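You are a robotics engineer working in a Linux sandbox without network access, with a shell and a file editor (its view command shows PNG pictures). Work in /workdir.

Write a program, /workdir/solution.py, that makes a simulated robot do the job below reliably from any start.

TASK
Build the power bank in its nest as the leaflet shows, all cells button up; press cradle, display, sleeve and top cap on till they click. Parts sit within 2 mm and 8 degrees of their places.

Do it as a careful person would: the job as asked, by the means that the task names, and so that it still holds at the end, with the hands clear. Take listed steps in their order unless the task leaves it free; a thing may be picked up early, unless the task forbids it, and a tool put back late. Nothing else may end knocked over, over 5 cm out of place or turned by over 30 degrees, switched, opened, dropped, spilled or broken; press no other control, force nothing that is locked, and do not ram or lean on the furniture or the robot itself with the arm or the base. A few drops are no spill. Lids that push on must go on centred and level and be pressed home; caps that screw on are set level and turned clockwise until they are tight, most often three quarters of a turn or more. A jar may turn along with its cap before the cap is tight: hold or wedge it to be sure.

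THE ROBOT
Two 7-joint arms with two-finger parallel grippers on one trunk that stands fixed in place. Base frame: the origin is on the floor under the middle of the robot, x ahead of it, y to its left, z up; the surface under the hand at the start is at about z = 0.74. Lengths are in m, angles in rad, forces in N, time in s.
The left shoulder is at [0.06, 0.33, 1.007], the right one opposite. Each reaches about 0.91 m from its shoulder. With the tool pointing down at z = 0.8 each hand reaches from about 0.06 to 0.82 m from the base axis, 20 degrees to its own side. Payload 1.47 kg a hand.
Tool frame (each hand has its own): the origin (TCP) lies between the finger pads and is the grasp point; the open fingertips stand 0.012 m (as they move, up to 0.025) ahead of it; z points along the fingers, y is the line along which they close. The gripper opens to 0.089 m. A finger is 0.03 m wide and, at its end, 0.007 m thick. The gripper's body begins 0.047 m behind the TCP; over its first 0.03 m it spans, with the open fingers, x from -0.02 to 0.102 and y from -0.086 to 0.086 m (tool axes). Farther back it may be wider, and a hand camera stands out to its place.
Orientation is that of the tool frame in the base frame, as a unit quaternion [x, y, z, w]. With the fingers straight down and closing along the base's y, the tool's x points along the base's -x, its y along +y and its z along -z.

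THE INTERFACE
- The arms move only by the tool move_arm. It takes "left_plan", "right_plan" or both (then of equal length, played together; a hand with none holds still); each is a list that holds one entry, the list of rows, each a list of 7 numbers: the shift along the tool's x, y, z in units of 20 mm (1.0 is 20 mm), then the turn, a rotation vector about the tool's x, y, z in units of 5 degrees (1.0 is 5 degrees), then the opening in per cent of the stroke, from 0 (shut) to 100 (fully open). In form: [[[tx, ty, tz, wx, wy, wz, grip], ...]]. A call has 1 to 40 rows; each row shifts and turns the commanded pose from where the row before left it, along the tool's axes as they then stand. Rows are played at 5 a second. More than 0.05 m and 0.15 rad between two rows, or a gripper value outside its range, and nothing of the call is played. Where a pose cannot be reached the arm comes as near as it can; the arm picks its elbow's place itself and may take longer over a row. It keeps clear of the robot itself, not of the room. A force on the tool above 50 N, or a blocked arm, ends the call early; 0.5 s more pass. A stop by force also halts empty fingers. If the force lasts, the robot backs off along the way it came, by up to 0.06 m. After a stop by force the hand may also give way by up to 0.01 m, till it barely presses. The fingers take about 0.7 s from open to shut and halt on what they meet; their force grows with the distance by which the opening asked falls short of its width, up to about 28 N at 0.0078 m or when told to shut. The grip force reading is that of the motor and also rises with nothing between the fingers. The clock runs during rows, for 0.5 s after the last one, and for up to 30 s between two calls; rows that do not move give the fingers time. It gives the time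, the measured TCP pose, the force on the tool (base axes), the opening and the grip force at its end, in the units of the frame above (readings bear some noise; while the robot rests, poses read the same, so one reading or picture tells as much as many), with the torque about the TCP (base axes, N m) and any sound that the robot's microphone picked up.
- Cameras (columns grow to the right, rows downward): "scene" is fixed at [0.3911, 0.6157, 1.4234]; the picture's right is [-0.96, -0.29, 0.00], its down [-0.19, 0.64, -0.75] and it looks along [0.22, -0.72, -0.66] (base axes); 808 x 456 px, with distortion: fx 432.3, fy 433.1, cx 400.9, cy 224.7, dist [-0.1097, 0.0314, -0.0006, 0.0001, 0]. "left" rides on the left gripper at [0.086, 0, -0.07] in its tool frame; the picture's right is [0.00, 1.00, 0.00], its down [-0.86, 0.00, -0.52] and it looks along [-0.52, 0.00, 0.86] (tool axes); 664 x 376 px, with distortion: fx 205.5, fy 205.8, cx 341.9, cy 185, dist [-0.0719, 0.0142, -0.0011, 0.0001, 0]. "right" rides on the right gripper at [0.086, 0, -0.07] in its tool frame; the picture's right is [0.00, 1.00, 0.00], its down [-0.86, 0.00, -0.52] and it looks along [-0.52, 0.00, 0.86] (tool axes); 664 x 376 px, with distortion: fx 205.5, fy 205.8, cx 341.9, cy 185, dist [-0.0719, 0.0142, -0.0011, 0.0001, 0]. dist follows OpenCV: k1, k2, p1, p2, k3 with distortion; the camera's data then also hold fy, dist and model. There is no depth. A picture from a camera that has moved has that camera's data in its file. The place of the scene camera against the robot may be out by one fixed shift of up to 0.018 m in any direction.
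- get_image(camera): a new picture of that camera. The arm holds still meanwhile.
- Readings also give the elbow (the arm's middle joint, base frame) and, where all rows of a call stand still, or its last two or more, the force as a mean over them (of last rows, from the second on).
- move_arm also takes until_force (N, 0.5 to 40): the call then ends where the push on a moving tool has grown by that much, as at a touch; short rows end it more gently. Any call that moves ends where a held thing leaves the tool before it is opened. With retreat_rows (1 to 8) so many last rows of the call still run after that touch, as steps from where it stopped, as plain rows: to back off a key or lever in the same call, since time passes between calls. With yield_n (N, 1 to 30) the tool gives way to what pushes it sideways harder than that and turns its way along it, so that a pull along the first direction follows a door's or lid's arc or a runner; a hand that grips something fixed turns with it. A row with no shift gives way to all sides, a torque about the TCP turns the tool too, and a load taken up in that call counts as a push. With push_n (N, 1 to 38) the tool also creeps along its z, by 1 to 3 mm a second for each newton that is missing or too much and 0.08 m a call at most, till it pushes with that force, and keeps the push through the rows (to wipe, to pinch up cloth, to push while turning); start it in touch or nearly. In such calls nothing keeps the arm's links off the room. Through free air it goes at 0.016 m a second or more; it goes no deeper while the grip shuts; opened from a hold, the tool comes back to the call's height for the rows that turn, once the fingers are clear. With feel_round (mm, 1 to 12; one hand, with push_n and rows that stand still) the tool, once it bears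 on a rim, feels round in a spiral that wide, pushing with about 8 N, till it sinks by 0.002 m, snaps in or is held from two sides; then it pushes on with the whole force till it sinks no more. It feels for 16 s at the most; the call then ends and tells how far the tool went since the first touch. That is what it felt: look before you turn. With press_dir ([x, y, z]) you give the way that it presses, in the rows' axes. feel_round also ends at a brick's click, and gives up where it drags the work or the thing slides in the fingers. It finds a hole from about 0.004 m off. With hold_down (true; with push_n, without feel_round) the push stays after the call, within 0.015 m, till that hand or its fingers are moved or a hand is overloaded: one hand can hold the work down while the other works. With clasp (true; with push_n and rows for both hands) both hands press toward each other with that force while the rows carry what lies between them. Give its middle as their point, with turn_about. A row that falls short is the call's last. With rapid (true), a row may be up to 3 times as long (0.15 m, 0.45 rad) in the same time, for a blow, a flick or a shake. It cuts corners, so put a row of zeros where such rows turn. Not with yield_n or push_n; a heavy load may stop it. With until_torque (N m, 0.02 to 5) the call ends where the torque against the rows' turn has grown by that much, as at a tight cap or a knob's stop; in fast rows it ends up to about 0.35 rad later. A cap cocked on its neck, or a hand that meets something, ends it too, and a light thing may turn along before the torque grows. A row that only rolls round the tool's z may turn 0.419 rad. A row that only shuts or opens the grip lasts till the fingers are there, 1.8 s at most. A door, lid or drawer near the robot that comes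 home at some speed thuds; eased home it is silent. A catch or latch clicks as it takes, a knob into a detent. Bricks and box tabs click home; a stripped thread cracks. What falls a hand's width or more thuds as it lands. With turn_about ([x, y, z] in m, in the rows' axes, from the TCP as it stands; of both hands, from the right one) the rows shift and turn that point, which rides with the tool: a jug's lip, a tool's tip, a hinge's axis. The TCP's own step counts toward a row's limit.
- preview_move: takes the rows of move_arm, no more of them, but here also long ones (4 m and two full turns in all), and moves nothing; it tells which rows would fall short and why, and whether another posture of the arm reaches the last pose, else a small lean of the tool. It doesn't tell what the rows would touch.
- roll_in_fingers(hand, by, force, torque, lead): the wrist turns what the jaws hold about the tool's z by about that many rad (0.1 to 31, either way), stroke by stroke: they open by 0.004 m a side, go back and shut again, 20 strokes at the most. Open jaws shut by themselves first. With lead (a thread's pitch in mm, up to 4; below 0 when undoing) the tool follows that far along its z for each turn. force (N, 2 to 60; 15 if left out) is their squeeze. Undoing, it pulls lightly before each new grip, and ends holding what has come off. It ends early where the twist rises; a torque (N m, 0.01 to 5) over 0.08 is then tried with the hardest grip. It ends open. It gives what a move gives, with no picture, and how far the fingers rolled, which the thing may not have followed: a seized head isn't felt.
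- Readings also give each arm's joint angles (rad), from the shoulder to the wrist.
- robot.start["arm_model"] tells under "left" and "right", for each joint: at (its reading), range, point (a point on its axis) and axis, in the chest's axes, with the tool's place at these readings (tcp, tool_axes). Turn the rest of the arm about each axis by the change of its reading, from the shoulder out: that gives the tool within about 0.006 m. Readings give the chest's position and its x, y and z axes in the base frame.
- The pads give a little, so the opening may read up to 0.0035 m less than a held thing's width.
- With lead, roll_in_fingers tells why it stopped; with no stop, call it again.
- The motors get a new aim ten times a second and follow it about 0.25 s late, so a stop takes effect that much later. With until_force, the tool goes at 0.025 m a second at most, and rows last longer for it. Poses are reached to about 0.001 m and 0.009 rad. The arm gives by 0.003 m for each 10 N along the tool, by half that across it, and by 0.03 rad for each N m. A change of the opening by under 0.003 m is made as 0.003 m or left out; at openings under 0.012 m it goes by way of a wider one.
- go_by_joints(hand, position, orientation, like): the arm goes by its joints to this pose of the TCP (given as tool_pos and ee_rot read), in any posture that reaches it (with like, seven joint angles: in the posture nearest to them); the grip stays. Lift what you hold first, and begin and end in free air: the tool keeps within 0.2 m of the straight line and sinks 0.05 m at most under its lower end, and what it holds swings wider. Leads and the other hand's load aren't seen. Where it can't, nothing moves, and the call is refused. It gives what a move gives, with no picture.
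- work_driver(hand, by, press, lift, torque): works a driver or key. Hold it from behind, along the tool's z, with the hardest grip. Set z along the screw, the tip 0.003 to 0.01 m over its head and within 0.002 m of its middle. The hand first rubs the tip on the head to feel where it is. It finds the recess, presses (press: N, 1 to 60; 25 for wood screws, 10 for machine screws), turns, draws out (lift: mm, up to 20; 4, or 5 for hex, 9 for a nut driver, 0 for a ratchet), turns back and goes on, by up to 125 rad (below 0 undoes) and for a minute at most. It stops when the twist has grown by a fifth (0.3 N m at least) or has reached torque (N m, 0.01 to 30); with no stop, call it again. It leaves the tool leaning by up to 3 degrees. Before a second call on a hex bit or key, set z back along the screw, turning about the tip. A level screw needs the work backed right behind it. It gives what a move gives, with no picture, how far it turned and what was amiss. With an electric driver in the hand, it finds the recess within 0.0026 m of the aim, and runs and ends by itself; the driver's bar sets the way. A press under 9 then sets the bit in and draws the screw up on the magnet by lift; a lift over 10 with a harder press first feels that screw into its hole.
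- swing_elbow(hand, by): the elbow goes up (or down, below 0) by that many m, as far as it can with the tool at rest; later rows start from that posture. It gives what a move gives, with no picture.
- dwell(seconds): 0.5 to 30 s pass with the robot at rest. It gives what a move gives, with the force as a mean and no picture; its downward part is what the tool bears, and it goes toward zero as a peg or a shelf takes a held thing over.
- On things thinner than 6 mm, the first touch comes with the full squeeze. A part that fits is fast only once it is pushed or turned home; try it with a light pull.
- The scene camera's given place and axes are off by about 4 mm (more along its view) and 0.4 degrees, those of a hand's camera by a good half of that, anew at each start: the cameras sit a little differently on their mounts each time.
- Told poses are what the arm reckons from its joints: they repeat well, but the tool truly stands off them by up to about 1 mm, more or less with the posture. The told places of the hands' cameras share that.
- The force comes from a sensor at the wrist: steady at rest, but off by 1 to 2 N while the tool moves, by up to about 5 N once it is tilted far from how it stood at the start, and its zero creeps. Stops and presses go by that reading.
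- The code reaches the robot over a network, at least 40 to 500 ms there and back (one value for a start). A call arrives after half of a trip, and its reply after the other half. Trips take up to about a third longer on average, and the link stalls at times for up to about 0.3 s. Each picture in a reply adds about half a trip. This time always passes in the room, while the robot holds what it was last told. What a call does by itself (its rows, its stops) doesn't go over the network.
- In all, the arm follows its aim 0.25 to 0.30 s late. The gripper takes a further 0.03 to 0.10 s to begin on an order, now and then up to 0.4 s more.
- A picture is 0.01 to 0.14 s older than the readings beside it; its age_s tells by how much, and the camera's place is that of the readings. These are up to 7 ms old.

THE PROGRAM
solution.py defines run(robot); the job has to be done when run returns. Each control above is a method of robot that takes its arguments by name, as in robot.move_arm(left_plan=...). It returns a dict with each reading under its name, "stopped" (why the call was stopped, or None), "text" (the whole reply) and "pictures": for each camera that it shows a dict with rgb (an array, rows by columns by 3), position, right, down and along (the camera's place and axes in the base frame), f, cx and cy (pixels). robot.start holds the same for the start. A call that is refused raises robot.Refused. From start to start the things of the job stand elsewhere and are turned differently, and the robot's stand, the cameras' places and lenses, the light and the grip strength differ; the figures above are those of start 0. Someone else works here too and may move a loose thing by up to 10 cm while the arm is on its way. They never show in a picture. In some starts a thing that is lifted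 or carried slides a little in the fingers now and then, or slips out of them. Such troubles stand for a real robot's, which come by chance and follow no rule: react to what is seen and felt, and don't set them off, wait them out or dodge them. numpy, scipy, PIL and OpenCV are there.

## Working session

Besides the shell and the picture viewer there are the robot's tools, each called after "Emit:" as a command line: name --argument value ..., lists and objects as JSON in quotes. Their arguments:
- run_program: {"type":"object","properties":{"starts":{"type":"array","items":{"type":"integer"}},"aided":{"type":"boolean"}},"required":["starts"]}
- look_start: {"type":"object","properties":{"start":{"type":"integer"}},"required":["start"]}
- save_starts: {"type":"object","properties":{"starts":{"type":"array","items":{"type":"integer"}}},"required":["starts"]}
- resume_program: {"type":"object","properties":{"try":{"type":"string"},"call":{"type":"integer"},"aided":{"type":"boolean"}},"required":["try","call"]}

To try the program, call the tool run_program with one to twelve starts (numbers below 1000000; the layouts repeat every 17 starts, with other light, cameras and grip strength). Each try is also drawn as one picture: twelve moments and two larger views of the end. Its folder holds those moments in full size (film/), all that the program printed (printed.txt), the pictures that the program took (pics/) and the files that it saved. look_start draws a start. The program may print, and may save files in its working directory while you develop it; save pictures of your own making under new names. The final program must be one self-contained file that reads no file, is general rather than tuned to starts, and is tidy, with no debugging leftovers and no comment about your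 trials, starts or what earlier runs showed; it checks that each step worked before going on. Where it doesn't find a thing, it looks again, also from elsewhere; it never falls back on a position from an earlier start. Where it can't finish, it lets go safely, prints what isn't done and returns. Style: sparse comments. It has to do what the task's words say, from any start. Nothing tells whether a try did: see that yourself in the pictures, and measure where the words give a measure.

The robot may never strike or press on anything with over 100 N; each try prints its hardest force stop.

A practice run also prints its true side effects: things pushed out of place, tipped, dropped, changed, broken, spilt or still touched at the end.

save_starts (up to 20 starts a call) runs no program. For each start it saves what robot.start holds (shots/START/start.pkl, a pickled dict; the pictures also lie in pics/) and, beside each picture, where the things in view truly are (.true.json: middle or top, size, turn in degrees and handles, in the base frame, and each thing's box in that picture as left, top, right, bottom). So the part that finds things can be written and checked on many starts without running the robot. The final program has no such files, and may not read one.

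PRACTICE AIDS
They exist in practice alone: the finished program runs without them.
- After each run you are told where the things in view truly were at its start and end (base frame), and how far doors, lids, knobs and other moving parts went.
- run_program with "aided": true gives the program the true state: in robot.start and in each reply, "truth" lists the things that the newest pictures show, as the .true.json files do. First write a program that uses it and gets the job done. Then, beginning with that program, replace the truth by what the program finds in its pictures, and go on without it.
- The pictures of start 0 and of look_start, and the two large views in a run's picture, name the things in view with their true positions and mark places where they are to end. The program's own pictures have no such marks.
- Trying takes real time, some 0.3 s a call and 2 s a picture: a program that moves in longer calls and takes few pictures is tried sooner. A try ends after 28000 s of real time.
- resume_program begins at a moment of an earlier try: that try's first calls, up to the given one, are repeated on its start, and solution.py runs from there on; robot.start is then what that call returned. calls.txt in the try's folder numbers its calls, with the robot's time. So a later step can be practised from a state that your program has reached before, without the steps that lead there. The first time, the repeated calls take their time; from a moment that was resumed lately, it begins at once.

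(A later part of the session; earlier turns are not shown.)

```bash
cd /workdir; sed -n 420,600p src/h_build.py
```

```text
            self.hover(arm, home(), top, 0.14)
            picture = arm.look()
            self.check_load(arm, picture)
            self.track(step, [picture])
            above = self.clear_of_all(arm, raised(home(), start))
            arm.go(above, above, raised(home(), start))
            if kind is not CAP:
                self.check_load(arm, arm.look())
            aim = shift(x, y) @ home()
            height = self.lower(arm, step, aim)
            astray = norm((arm.T - aim)[:2, 3]) > 3 * MM and kind not in (CELL, BAR, SLEEVE)
            if height < (4 if kind is BAR else step.seated + (2 if tries == 3 else 0.3)) and not astray:
                if kind in CLICKING and height < step.seated + 0.3 and not self.clicked:
                    arm.push(19 if kind is SLEEVE else 36, aim[2, 3] - 3 * MM)
                return
            arm.go(raised(arm.aim, 3 * MM), raised(aim, (height + 3) * MM), raised(aim, start), stride=0.004)
        raise Trouble(f'the {kind.name} does not go in')

    def across(self, arm, point):
        """The pose at this point that has the fingers down and closing across the power bank."""
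        return downward(point, yaw_of(self.stack[-1].T) + 90 + 90 * arm.side)

    def press(self, arm, step, thing):
        """Presses a part home with the fingertips, rubbing it in if it lies on a rim; tells whether it got there."""
        kind = step.kind
        height = {PLATE: 0.0031, SPACER: 0.0104}.get(kind, kind.size[2])
        tool = self.across(arm, np.r_[thing.top[:2], self.seat(step)[2, 3] + height + tip_ahead(0)])
        self.travel(arm, tool, 0.0)
        arm.move(raised(tool, -0.004), stride=2 * MM, until_force=3)
        log('TOUCH', (arm.T[:3, 3] - tool[:3, 3]) / MM, arm.force)

        def gap():
            return (arm.T[2, 3] - tool[2, 3]) / MM

        if (step.seated + 0.3 if kind in CLICKING else 1.3) < gap() < step.rims[-1] + 2:
            arm.feel()
            log('RUB', (arm.T[:3, 3] - tool[:3, 3]) / MM, arm.force, arm.stopped[28:70])
        if kind in CLICKING:
            if -1.5 < gap() < step.seated + 1 and not self.clicked:
                arm.push(38, tool[2, 3] - 3 * MM)
            return self.clicked
        if kind in (CELL, SPACER) and 1.3 < gap() < step.seated + 3:
            arm.push(20, tool[2, 3])
        return abs(gap()) < 1.3

    def press_sleeve(self, arm, step, sleeve):
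        """Presses with the roots of the fingers. The sleeve latches only one way up and looks the same both ways,
        so without a click it is drawn off again as a thing that stands on its head."""
        sleeve.T = self.seat(step)
        tool = self.across(arm, sleeve.top - 0.038 * UP)
        self.travel(arm, tool, 0.058)
        arm.go(tool, stride=0.005, until_force=5)
        arm.move(jaws=0.038)
        gripped = abs(arm.opening - SLEEVE.size[1]) < 2 * MM
        if gripped:
            arm.push(38, tool[2, 3] - 6 * MM)
        arm.go(tool, raised(tool, 0.041), jaws=0.054, stride=0.012)
        if gripped and not self.clicked:
            arm.move(jaws=0.038)
            log('REGRIP', round(arm.opening / MM, 1), arm.force)
            sleeve.turn_over()
            arm.take(sleeve, inv(arm.T) @ sleeve.T)
        arm.go(raised(tool, 0.126), stride=0.004 if arm.load else 0.02)
        return self.clicked

    # ---- the steps

    def route(self, step, thing):
        """The grasps that bring a part to its place or else to a better place, and whether it is the former."""
        goals = [self.seat(step) @ spin('z', yaw) for yaw in range(0, 360, step.kind.period or 45)]
        planner, drop = Planner(self.bench, self.arms, thing), step.drop * MM
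        if any(arm.load for arm in self.arms):
            return planner.relay(goals, drop), True
        direct = planner.best(goals, drop) if tilt_of(thing.T) < 50 else []
        if cost_of(direct) < 10:
            return direct, True
        places = planner.free_stands() or planner.free_places(np.eye(4))
        detour = planner.best(places)
        then = detour and Planner(self.bench, self.arms, thing, detour[0].goal).best(goals, drop)
        if direct and cost_of(direct) < cost_of(then) + 6:
            return direct, True
        if then and (direct or cost_of(detour) < 22):
            return detour, False
        long = step.kind in (CELL, SLEEVE)
        relay = planner.relay(goals, drop) if long else planner.relay(places[:24:2] if places[4:] else places)
        if cost_of(relay) < cost_of(detour) + cost_of(then):
            return relay, long
        return detour or planner.shuffle(), False

    def plan(self, step):
        """The handiest part for this step, with its route."""
        def awkward(thing):
            distance = norm((thing.middle - self.nest.middle)[:2])
            return thing.stuck, distance < 0.04 and tilt_of(thing.T) < 5, tilt_of(thing.T) > 20 and distance > 0.07, distance

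        for thing in sorted(self.loose(step.kind), key=awkward):
            grasps, direct = self.route(step, thing)
            if grasps:
                return thing, grasps, direct
        raise Trouble(f'the {step.kind.name} ' + ('cannot be taken hold of' if self.loose(step.kind) else 'is not to be seen'))

    def finish(self, arm, step, thing):
        """Checks a part that was let go at its place and presses it if need be; tells whether it is home."""
        kind = step.kind
        done = self.clicked if kind in CLICKING else self.inspect(arm, step, thing)
        seat = self.seat(step)
        error = offsets(inv(seat) @ thing.T) * (1, 1, 0, 0, 0, 1) * (done and kind in (PLATE, SPACER, BAR, BOARD))
        if not done and kind not in (BOARD, BUTTON) and norm(thing.middle[:2] - seat[:2, 3]) < 3.5 * MM:
            done = (self.press_sleeve if kind is SLEEVE else self.press)(arm, step, thing)
        if done:
            thing.T = seat @ twist(error * UNITS)
            self.stack.append(thing)
        return done

    def advance(self, step):
        """One go at a step; tells whether the part is in its place by now."""
        for thing in self.loose(step.kind):
            error = inv(self.seat(step)) @ thing.T
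            askew = max(tilt_of(error), abs(wrap(yaw_of(error), step.kind.period or 1)))
            if norm(error[:2, 3]) < 3.5 * MM and askew < 6 and error[2, 3] < (step.seated + 2) * MM:
                arm = min(self.arms, key=lambda arm: arm in self.parked)
                self.hover(arm, self.across(arm, thing.top), thing.top, 0.13)
                if self.finish(arm, step, thing):
                    return True
        thing, grasps, direct = self.plan(step)
        self.handled, first, arm, goal = thing, grasps[0], grasps[-1].arm, grasps[-1].goal
        turn = inv(self.seat(step)) @ goal
        for grasp, T in zip(grasps, (thing.T, goal)): log('grasp', grasp.arm.hand, 'direct' if direct else 'STAGE', round(grasp.cost, 1), grasp.hold[:3, 3] / MM, round(180 - tilt_of(T @ grasp.hold)), round(grasp.width / MM))
        if not first.arm.load:
            pictures = self.sight(thing, first)
            if not pictures or not self.pick(thing, first, pictures):
                return False
        if len(grasps) > 1:
            self.hand_over(*grasps)
        if not direct:
            self.set_down(arm, goal)
            return False
        self.insert(arm, step, turn)
        self.release(arm, 0.004)
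        done = self.finish(arm, step, thing)
        if not done and step.kind is not SLEEVE:
            raise Trouble(f'the {step.kind.name} is not home')
        return done

    def build(self):
        """Works through the steps, looking over the table again after each mishap."""
        mishaps, goes, in_doubt = 0, 0, False
        while len(self.stack) <= len(STEPS) and mishaps < 8 and goes < 24:
            goes += 1
            try:
                if not self.stack:
                    self.get_ready()
                step = STEPS[len(self.stack) - 1]
                if in_doubt:
                    self.review(step)
                in_doubt = False
                log.save(self)
                if self.advance(step):
                    mishaps = goes = self.arms[0].clicks = self.arms[1].clicks = 0
            except Trouble as trouble:
                print(f'{trouble}; looking again')
                log('TROUBLE', trouble)
                mishaps, in_doubt = mishaps + 1, True


def run(robot):
    builder = Builder(robot)
    for action in (builder.build, builder.put_aside, *(functools.partial(builder.park, arm) for arm in builder.arms)):
        try:
            action()
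        except Exception as error:
            log.trace()
            print(f'stopped: {error!r}')
    left = [step.kind.name for step in STEPS[max(len(builder.stack) - 1, 0):]]
    print('not done: ' + ', '.join(left) if left else 'the power bank is built')
```

```bash
cd /workdir; cat src/g_plan.py; cat src/e_arm.py
```

```text
# ---------------------------------------------------------------- choosing grasps

PITCHES = (0, 10, 20, 30, 45, 60, 90, 120, 135, 150, 180)
STANDOFF = shift(-0.04, 0, -0.09)
SIDES, ENDS, ALL_ROUND = np.eye(4), spin('z', 90), [spin('z', yaw) for yaw in range(0, 180, 15)]

# Where the jaws may close along y (mm): frame, half length, lowest and highest z, width, depth of a good bite, cost.
PINCHES = {
    PLATE: [(SIDES, 39, -1.8, 1, 38.4, 2.8, 0), (ENDS, 19, -1.8, 1, 79, 2.8, 3)],
    CRADLE: [(SIDES, 41, 0, 28, 42.3, 12, 0), (ENDS, 21, 0, 28, 83, 12, 4)],
    CELL: [(frame, 0, 0, 64.2, 18.4, 12, 0) for frame in ALL_ROUND]
          + [(frame @ shift(z=0.0326) @ spin('x', 90), 3, -3, 3, 65.3, 6, 12) for frame in (SIDES, ENDS)],
    SPACER: [(SIDES, 41, 0, 10.4, 42.3, 8, 0), (ENDS, 20, 0, 10.4, 83, 8, 4)],
    BAR: [(SIDES, 7, 1, 7.6, 2.1, 4.8, 0), (ENDS, 5, -2, 1.2, 78.3, 3.2, 15)],
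    BOARD: [(SIDES, 38, -4, 1.7, 36.8, 5.7, 0), (shift(-0.026), 7, 4, 11.8, 22.7, 7, 9)],
    DISPLAY: [(SIDES, 12, 0, 9.5, 14, 6, 0), (ENDS, 7, 0, 9.5, 24, 6, 0.2)],
    BUTTON: [(frame, 0, 0, 10, 8.7, 6.5, 0) for frame in ALL_ROUND],
    SLEEVE: [(SIDES, 43, 0, 82, 46.8, 20, 0), (shift(z=0.041) @ spin('x', 90), 43, -23, 23, 82, 15, 4)]
            + [(shift(x) @ ENDS, 22, 0, 82, 1.8, 9, 30) for x in (-0.0429, 0.0429)],
    CAP: [(SIDES, 43, 4, 13, 46.8, 7, 0)],
}


@functools.cache
def holds(kind):
    """Ways to hold a kind: tool poses in its frame, jaw widths, and costs that favour a deep, central bite."""
    found = []
    for frame, half, low, high, width, depth, price in PINCHES[kind]:
        x, z = (a.ravel() for a in np.meshgrid(np.arange(-half, half + 0.1), np.arange(high, low - 0.2, -0.1)))
        wanted = ((np.abs(x) < 14.5) & (z > high - depth)).sum()
        for pitch in {wrap(sign * p) for p in PITCHES for sign in (-1, 1)}:
            turn = downward((0, 0, 0), 0, pitch)
            across, along = x * turn[0, 0] + z * turn[2, 0], x * turn[0, 2] + z * turn[2, 2]
            for middle in high * turn[2, 0] + np.arange(-100, 101, 4):
                under = np.flatnonzero(np.abs(across - middle) < (14.5 if half else 12.5))
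                under = under[np.argsort(along[under])]
                for bite in (1, 0.7, 0.45):
                    touched = under[:int(bite * wanted)]
                    if len(touched) == int(bite * wanted):
                        cost = (price + 8 * (1 - bite) ** 2 + (x[touched].mean() / 12) ** 2
                                + ((across[touched].mean() - middle) / 12) ** 2)
                        tip = max(along[touched[-1]], along[touched[0]] + 2.7)
                        tool = frame @ turn @ shift(middle * MM, 0, tip * MM - tip_ahead(width * MM))
                        found += [(tool @ flip, width * MM, cost) for flip in (np.eye(4), np.diag([-1, -1, 1, 1]))]
    return [np.array(column) for column in zip(*found)]


@functools.cache
def gripper_boxes(opening):
    """Lowest and highest corners of boxes round the gripper, in the tool's frame."""
    y, tip = opening / 2 / MM, tip_ahead(opening) / MM
    jaw = [(16, y, y + 7, -38, 0), (8, y + 7, y + 14.2, -48, -7.8), (16, y + 2, y + 19, -55, -38),
           (16, y + 2, y + 31, -75, -43), (16, 13, y + 42, -80, -52)]
    boxes = [((-x, min(s * y0, s * y1), tip + z0), (x, max(s * y0, s * y1), tip + z1))
             for x, y0, y1, z0, z1 in jaw for s in (-1, 1)]
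    boxes += [((-22, -50, -77), (22, 50, -47)), ((-62, -50, -290), (68, 50, -75)), ((68, -22, -110), (118, 22, -58))]
    return np.array(boxes) * MM


def gripper_corners(tool, opening):
    return apply(tool, gripper_boxes(opening)[:, list(itertools.product((0, 1), repeat=3)), range(3)].reshape(-1, 3))


def clearance(tool, opening, points):
    boxes = gripper_boxes(opening)
    points = apply(inv(tool), points)
    points = points[((points > boxes.min((0, 1)) - 0.02) & (points < boxes.max((0, 1)) + 0.02)).all(1)][:, None]
    outside = np.maximum(boxes[:, 0] - points, points - boxes[:, 1]).clip(0)
    return np.sqrt(np.einsum('ijk,ijk->ij', outside, outside).min(initial=0.02 ** 2))


def apart(*grasps):
    """How near the grippers come to each other when they share a thing, at the most."""
    a, b = (grasp.hold[:3, :3].T for grasp in grasps)
    axes = np.r_[a, b, np.cross(a[:, None], b).reshape(-1, 3)]
    axes /= np.linalg.norm(axes, axis=1, keepdims=True) + 1e-6
    a, b = (np.r_[gripper_corners(grasp.hold, grasp.width), gripper_corners(grasp.hold, grasp.opening)]
            .reshape(-1, 8, 3) @ axes.T for grasp in grasps)
    return np.maximum(a.min(1)[:, None] - b.max(1), b.min(1) - a.max(1)[:, None]).max(2).min()


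def backed_off(tool, opening, kind, T):
    """The tool drawn back along its fingers until they are over the thing at T."""
    tips = gripper_corners(tool, opening)[:16, 2].min()
    return tool @ shift(z=(apply(T, kind.shape.corners)[:, 2].max() + 0.007 - tips) / tool[2, 2])


def wrist_cost(joints):
    return 0.5 * (joints[6] / 2) ** 4 + 0.1 * joints[6] ** 2


def cost_of(grasps):
    return sum(grasp.cost for grasp in grasps) if grasps else np.inf


Grasp = collections.namedtuple('Grasp', 'cost arm hold width opening goal')


class Planner:
    """Chooses how to take a thing that lies at T."""

    def __init__(self, bench, arms, thing, T=None):
        self.bench, self.arms, self.thing, self.kind = bench, arms, thing, thing.kind
        self.T, self.ceiling, self.strains = thing.T if T is None else T, bench.ceiling(thing), {}
        others = [other for other in bench.things + [bench.leaflet] if other is not thing]
        others += [stand for stand in bench.stands if norm((stand.T - self.T)[:3, 3]) > 4 * MM]
        self.points = dots_of(others)

    def crowding(self, T, hold, opening, least):
        """Cost of the gripper's way to the thing at T; infinite if it comes nearer to anything than `least`."""
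        tool = T @ hold
        corners, away = gripper_corners(tool, opening), backed_off(tool, opening, self.kind, T)
        floor = (corners[:, 2] - self.bench.ground(corners[:, :2], margin=0.012)).min()
        if floor < 0.4 * MM or not self.bench.has_room_for(away) or clearance(hold, opening, dots(self.kind)) < 1.2 * MM:
            return np.inf
        points, room = self.points[np.abs(self.points - tool[:3, 3] + 0.08 * tool[:3, 2]).max(1) < 0.22], np.inf
        for stage in (tool, (tool + away) / 2, away, raised(away, 0.025)):
            room = min(room, clearance(stage, opening, points))
            if room < least:
                return np.inf
        return 4 * ramp(room, 6 * least, 0) ** 2 + 2 * ramp(floor, 3 * MM, 0) ** 2

    def strain(self, arm, T, hold):
        """Cost of the arm's posture at a hold, and high enough over it to carry the thing."""
        tool = T @ hold
        key = arm, *np.round(tool[:3] * (20, 20, 20, 100)).flat
        if key not in self.strains:
            rise = self.ceiling - apply(T, self.kind.shape.corners)[:, 2].min()
            across = -arm.side * (tool[1, 3] - 0.15 * tool[1, 2])
            joints = arm.chain.solve(raised(tool, max(rise, 0) + 0.015)) if across < 0.17 else None
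            failed = sum(norm(offsets(inv(other) @ tool)) < 25 for other in self.bench.failed)
            self.strains[key] = np.inf if joints is None or arm.chain.solve(tool) is None else (
                wrist_cost(joints) + 0.3 * joints[4] ** 2 + ramp(across, -0.15, 0.15) + failed ** 3)
        return self.strains[key]

    def ranked(self, *places):
        """The holds that lean little at all these places, each with its width and cost, the cheapest first."""
        poses, widths, costs = holds(self.kind)
        for place in places:
            lean = np.degrees(np.arccos(np.clip(-poses[:, :3, 2] @ place[2, :3], -1, 1)))
            costs = np.where((lean < 62) & (np.abs(poses[:, :3, 1] @ place[2, :3]) < 0.7),
                             costs + (lean / (22 if place is self.T else 18)) ** 2 + 5 * (lean > 52), np.inf)
        return [(poses[i], widths[i], costs[i]) for i in np.argsort(costs) if costs[i] < np.inf]

    def squeeze(self, hold, width):
        """Cost of getting the open jaws round the thing where it lies, and their opening."""
        openings = min(width + 0.011, STROKE), min(width + 0.005, STROKE)
        return min((self.crowding(self.T, hold, opening, 1.5 * MM) + 0.7 * i, opening) for i, opening in enumerate(openings))

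    def best(self, goals, drop=0.0):
        """A cheap grasp that brings the thing to one of the goals, which all have the same side up."""
        best = Grasp(np.inf, *[None] * 5)
        for tried, (hold, width, cost) in enumerate(self.ranked(self.T, goals[0]) if goals else ()):
            if cost + 0.7 + tried / 400 >= best.cost:
                break
            if cost + 0.3 + min(self.strain(arm, self.T, hold) for arm in self.arms) >= best.cost:
                continue
            squeeze, opening = self.squeeze(hold, width)
            for arm, goal in itertools.product(self.arms, goals):
                total = cost + squeeze + self.strain(arm, self.T, hold)
                total += self.strain(arm, goal, hold) if total < best.cost else 0
                total += self.crowding(raised(goal, drop), hold, width + 0.004, 0.4 * MM) if total < best.cost else 0
                if total < best.cost:
                    best = Grasp(total, arm, hold, width, opening, goal)
        return [best] if best.arm else []

    def takings(self):
        """Grasps of the thing where it is, whatever becomes of it."""
        for arm in self.arms:
            if arm.load is self.thing:
                return [Grasp(0, arm, inv(arm.held), arm.width, min(arm.width + 0.006, STROKE), None)]
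        found = []
        for hold, width, cost in self.ranked(self.T):
            if len(found) < 250 and min(self.strain(arm, self.T, hold) for arm in self.arms) < np.inf:
                squeeze, opening = self.squeeze(hold, width)
                grasps = [Grasp(cost + squeeze + self.strain(arm, self.T, hold), arm, hold, width, opening, None)
                          for arm in self.arms]
                found += [grasp for grasp in grasps if grasp.cost < np.inf]
        return sorted(found, key=lambda grasp: grasp.cost)

    def meeting(self, first, second):
        """Cost and pose of the thing in the air where both hands can hold it."""
        key = first.arm, *np.round(np.r_[first.hold[:3, :3], second.hold[:3, :3]], 2).flat
        if key not in self.strains:
            line = unit(first.hold[:3, 2] - second.hold[:3, 2]) * second.arm.side
            turn = pose(R=Rotation.align_vectors([(0, 1, 0)], [line])[0].as_matrix())
            options = []
            for roll in range(0, 360, 30):
                T = shift(0.43, 0, self.ceiling) @ spin('y', roll) @ turn @ pose(-self.kind.shape.middle)
                rise = 0.03 + self.ceiling - min(gripper_corners(T @ g.hold, g.opening)[:, 2].min() for g in (first, second))
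                T, cost = raised(T, rise), 10 * rise
                for grasp, back in itertools.product((first, second), (np.eye(4), STANDOFF)):
                    joints = grasp.arm.chain.solve(T @ grasp.hold @ back) if cost < np.inf else None
                    cost += np.inf if joints is None else wrist_cost(joints) / 2 + 3 * max((T @ grasp.hold)[2, 2], 0)
                options.append((cost, T))
            self.strains[key] = min(options, key=lambda option: option[0])
        return self.strains[key]

    def relay(self, goals, drop=0.0):
        """Two grasps that bring the thing to one of the goals by passing it from hand to hand."""
        firsts, best, limit = self.takings(), [], np.inf
        for hold, width, cost in self.ranked(goals[0])[:200] if firsts and goals else ():
            cost += 2 * min(cost, 3)
            for arm in self.arms if cost + firsts[0].cost + 2 < limit else ():
                extra, i = min((self.strain(arm, goal, hold)
                                + self.crowding(raised(goal, drop), hold, width + 0.004, 0.4 * MM), i)
                               for i, goal in enumerate(goals))
                second = Grasp(cost + extra, arm, hold, width, min(width + 0.011, STROKE), goals[i])
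                for first in firsts:
                    facing = -first.hold[:3, 2] @ hold[:3, 2]
                    total = first.cost + second.cost + 2 * (1 - facing)
                    if first.arm is arm or facing < -0.1 or total + 1 >= limit or (room := apart(first, second)) < MM:
                        continue
                    strain, meeting = self.meeting(first, second)
                    total += strain + 5 * ramp(room, 6 * MM, 0) ** 2
                    if total < limit:
                        best, limit = [first._replace(cost=total - second.cost, goal=meeting), second], total
        return best

    def shuffle(self):
        """A grasp that at least brings the thing to an open place, as nearly upright as may be."""
        now = self.T[2, :3]
        sides = [*np.eye(3)[:2], *-np.eye(3)[:2]] if self.kind.period else [unit(now * (1, 1, 0) + 1e-9)]
        best, limit = [], np.inf
        for up in (UP, *sides, -UP):
            size = self.kind.size
            steady = np.abs(up) @ size < 4 * size.min() or abs(up[2]) == 1
            if steady and up @ now > -0.6 and 40 * (1 - up[2]) < limit:
                grasps = self.best(self.free_places(pose(R=Rotation.align_vectors([UP], [up])[0].as_matrix())))
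                if cost_of(grasps) + 40 * (1 - up[2]) < limit:
                    best, limit = grasps, cost_of(grasps) + 40 * (1 - up[2])
        return best

    def free_places(self, rest):
        """Poses on bare parts of the mat that are easy to reach, with the given side up."""
        size = np.abs(rest[:3, :3]) @ self.kind.size
        if not self.kind.period and abs(rest[2, 2]) < 0.1:
            size[2] = self.kind.size[0]
        radius = norm(size[:2]) / 2
        spots = np.array(list(itertools.product(*(np.arange(a + radius + 0.005, b - radius, 0.01)
                                                  for a, b in self.bench.mat.T))))
        room = cKDTree(self.points[:, :2]).query(spots)[0] - radius
        worth = np.minimum(room, 0.04) - 0.1 * np.linalg.norm(spots - (0.52, self.T[1, 3] / 2), axis=1)
        worth[(room < 0.004) | (spots[:, 0] > 0.69)] = -np.inf
        if abs(self.T[1, 3]) > 0.15 or len(self.arms) == 1:
            worth[spots[:, 1] * (self.arms[0].side if len(self.arms) == 1 else np.sign(self.T[1, 3])) < -0.1] = -np.inf
        places = []
        while len(places) < 48 and worth.max() > -np.inf:
            spot = spots[worth.argmax()]
            worth[np.linalg.norm(spots - spot, axis=1) < 0.06] = -np.inf
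            middle = shift(*spot, self.bench.table + MAT + size[2] / 2)
            places += [middle @ spin('z', yaw) @ rest @ pose(-self.kind.shape.middle) for yaw in range(0, 360, 30)]
        return places

    def free_stands(self):
        others = [other for other in self.bench.all(self.kind) if other is not self.thing]
        return [stand.T @ spin('z', yaw) for stand in self.bench.stands for yaw in (0, 180)
                if stand.kind is STANDS.get(self.kind) and all(norm(t.middle - stand.middle) > 0.015 for t in others)]


# ---------------------------------------------------------------- one arm

CAMERA = shift(0.086, 0, -0.07) @ spin('y', -31.13) @ spin('z', 90)


class Chain:
    """An arm's kinematics, solved with the elbow straight above the line from shoulder to wrist."""

    def __init__(self, start, hand):
        model = start['arm_model'][hand]
        chest = pose(start['chest position'], np.array(start['chest axes']).T)
        self.zero, self.limits = np.array(model['at']), np.array(model['range'])
        self.points = apply(chest, model['point'])
        self.axes = np.array([unit(chest[:3, :3] @ axis) for axis in model['axis']])
        self.tool = chest @ pose(model['tcp'], np.array(model['tool_axes']).T)
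        self.shoulder = self.points[0]

    def forward(self, joints):
        turns = Rotation.from_rotvec(self.axes * (joints - self.zero)[:, None]).as_matrix()
        T, points, axes = np.eye(4), [], []
        for turn, point, axis in zip(turns, self.points, self.axes):
            points.append(T[:3, :3] @ point + T[:3, 3])
            axes.append(T[:3, :3] @ axis)
            T = T @ pose(point - turn @ point, turn)
        return T @ self.tool, np.array(points), np.array(axes)

    def solve(self, T, stretch=0.0):
        """Joint angles for this tool pose, or None if it is not comfortably in reach."""
        wrist = T[:3, 3] - 0.247 * T[:3, 2] - self.shoulder
        if not 0.2 < norm(wrist) < 0.725 + stretch:
            return None
        joints = np.array([np.arctan2(wrist[1], wrist[0]) * np.sign(self.axes[0, 2]), 0.2, 0, 1.9, 0, 1.1, 0])
        now, _, axes = self.forward(joints)
        joints[6] = np.radians(yaw_of(inv(now) @ T)) * np.sign(axes[6] @ now[:3, 2])
        free = [0, 1, 3, 4, 5, 6]
        for _ in range(30):
            now, points, axes = self.forward(joints)
            error = np.r_[T[:3, 3] - now[:3, 3], 0.3 * rotvec(T @ inv(now))]
            if norm(error) < 2e-4:
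                joints[6] = wrap(joints[6], 2 * np.pi)
                room = min(*(joints - self.limits[:, 0]), *(self.limits[:, 1] - joints), 2.4 - abs(joints[4]),
                           joints[5] + 0.05, 10 * (0.66 - norm(points[5] - self.shoulder)))
                return joints if room > 0.2 - 10 * stretch else None
            jacobian = np.vstack([np.cross(axes, now[:3, 3] - points).T, 0.3 * axes.T])[:, free]
            step = jacobian.T @ np.linalg.solve(jacobian @ jacobian.T + 5e-5 * np.eye(6), error)
            joints[free] += step * min(1, 0.5 / np.abs(step).max())
        return None

    def within_reach(self, T):
        inward = unit((self.shoulder - T[:3, 3]) * (1, 1, 0))
        nearer = (pose(inward * way) @ T for way in np.arange(0, 0.1, 0.01))
        return next((pulled for pulled in nearer if self.solve(raised(pulled, 0.01)) is not None), T)


class Arm:
    """`aim` is the pose that the robot was last told, `load` the thing in the hand, `held` its pose there
    (`taken` at first) and `bias` what makes this arm's readings agree with the other's."""

    def __init__(self, robot, hand):
        self.robot, self.hand = robot, hand
        self.side = 1 if hand == 'left' else -1
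        self.chain = Chain(robot.start, hand)
        self.mount, self.bias = CAMERA, np.zeros(3)
        self.clicks, self.load, self.held, self.taken, self.width = 0, None, None, None, 0.0
        self.read(robot.start)
        self.aim, self.jaws = self.T.copy(), min(self.opening, STROKE)

    def read(self, reply):
        hand = self.hand
        self.T = pose(self.bias + reply[hand + '_tool_pos'], Rotation.from_quat(reply[hand + '_ee_rot']).as_matrix())
        self.joints = np.array(reply[hand + '_joint angles'])
        self.force = np.array(reply[hand + '_contact_force'])
        self.opening = reply[hand + '_opening']
        self.stopped = reply['stopped'] or ''
        self.clicks += len(re.findall('click|snap', reply['text']))

    def rebase(self, offset):
        self.bias, self.T, self.aim = self.bias + offset, pose(offset) @ self.T, pose(offset) @ self.aim

    def take(self, thing, held):
        self.load, self.held, self.taken, self.width = thing, held, held, self.opening

    def check_hold(self):
        if self.load and ('left the tool' in self.stopped or self.opening < max(0.4 * self.width, self.width - 0.006)):
            thing, self.load = self.load, None
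            thing.T, thing.lost = self.T @ self.held, True
            raise Trouble(f'the {thing.kind.name} slipped out of the fingers')

    def play(self, poses, **options):
        """One call of move_arm through these poses; gives those that are left after a stop."""
        poses = [self.aim] + poses
        steps = [inv(a) @ b for a, b in zip(poses, poses[1:])]
        rows = [[*(s[:3, 3] / 0.02).tolist(), *(rotvec(s) / np.radians(5)).tolist(), 100 * self.jaws / STROKE]
                for s in steps]
        try:
            self.read(self.robot.move_arm(**{self.hand + '_plan': [np.round(rows, 6).tolist()]}, **options))
        except self.robot.Refused as refusal:
            raise Trouble(f'a move was refused: {refusal}') from None
        row = re.search(r'row (\d+)', self.stopped)
        row = min(int(row[1]), len(rows)) if row else len(rows)
        self.aim, way = poses[row].copy(), poses[row][:3, 3] - poses[row - 1][:3, 3]
        if "row's line" in self.stopped:
            self.aim[:3, 3] += way * (way @ (self.T[:3, 3] - self.aim[:3, 3])) / (way @ way + 1e-14)
        lag = offsets(inv(self.aim) @ self.T)
        adrift = max(norm(lag[:3]) / 5, norm(lag[3:]) / 1.7) * (norm(self.force) < 2)
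        if adrift > 3 and not options:
            self.stopped = self.stopped or 'a pose is out of reach'
        if adrift > 1 or 'push_n' in options or self.stopped and "row's line" not in self.stopped:
            self.aim = self.T.copy()
        self.check_hold()
        return poses[row:]

    def move(self, *stations, jaws=None, stride=0.03, **options):
        """Sets the jaws, then goes straight from station to station; tells whether it got there."""
        poses = []
        if jaws is not None:
            self.jaws, poses = float(np.clip(jaws, 0, STROKE)), [self.aim] * 2
        for start, end in zip((self.aim, *stations), stations):
            way, turn = end[:3, 3] - start[:3, 3], rotvec(inv(start) @ end)
            n = max(1, int(np.ceil(max(norm(way) / stride, norm(turn) / 0.12) - 1e-6)))
            poses += [pose(way * i / n) @ start @ twist(np.r_[0, 0, 0, turn * i / n]) for i in range(1, n + 1)]
        rest = self.play(poses[:40], **options) + poses[40:]
        if 'left the tool' in self.stopped or poses[40:] and not self.stopped:
            return self.move(*rest, stride=stride, **options)
        return not self.stopped

    def go(self, *stations, **options):
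        if not self.move(*stations, **options):
            raise Trouble(f'the {self.hand} arm was stopped: {self.stopped}')

    def by_joints(self, T, joints, splits=2):
        """Goes by the joints; a way that the robot refuses is tried in two halves."""
        try:
            self.read(self.robot.go_by_joints(hand=self.hand, position=(T[:3, 3] - self.bias).tolist(),
                                              orientation=Rotation.from_matrix(T[:3, :3]).as_quat().tolist(),
                                              like=joints.tolist()))
        except self.robot.Refused:
            if not splits:
                return self.go(T)
            halfway = (self.joints + joints) / 2
            between = self.chain.forward(halfway)[0]
            self.by_joints(raised(between, max(0, min(T[2, 3], self.T[2, 3]) - between[2, 3])), halfway, splits - 1)
            return self.by_joints(T, joints, splits - 1)
        self.aim = T.copy() if norm(T[:3, 3] - self.T[:3, 3]) < 3 * MM and not self.stopped else self.T.copy()
        self.check_hold()
        if self.stopped and 'left the tool' not in self.stopped:
            raise Trouble(f'the {self.hand} arm was stopped: {self.stopped}')

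    def trim(self, height):
        """Corrects the small error with which a height was reached."""
        for _ in range(3):
            if 0.3 * MM < abs(height - self.T[2, 3]) < 2 * MM:
                self.move(raised(self.aim, 0.7 * (height - self.T[2, 3])))

    def feel(self):
        self.play([self.aim] * 2, push_n=4, feel_round=2.5, press_dir=(-self.aim[2, :3]).tolist())

    def push(self, force, floor):
        """Presses down till a click, this force or this height, leaning against the way in which the arm gives."""
        clicks, idle = self.clicks, self.force.clip(-0.5, 0.5)
        out = unit((self.T[:3, 3] - self.chain.shoulder) * (1, 1, 0))
        lean = Rotation.from_rotvec(-0.004 * np.cross(out, UP)).as_matrix()
        for _ in range(12):
            way = -4 * (UP + 0.3 * out) + 0.25 * (self.force - idle) * (1, 1, 0)
            self.move(pose(self.aim[:3, 3] + way * MM, lean @ self.aim[:3, :3]))
            log('  push', (self.T[:3, 3] - (0, 0, floor)) / MM, round(180 - tilt_of(self.T), 1), self.force, self.clicks - clicks, self.stopped)
            if self.stopped or self.clicks > clicks or self.force[2] > force or self.T[2, 3] < floor:
                break
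        self.move(self.T, stride=0.012)

    def look(self):
        data = self.robot.get_image(camera=self.hand)['pictures'][self.hand]
        axes = Rotation.from_matrix(np.array([data['right'], data['down'], data['along']]).T).as_matrix()
        return Picture(data, pose(self.T[:3, 3], axes @ CAMERA[:3, :3].T), self.mount, self.opening)
```

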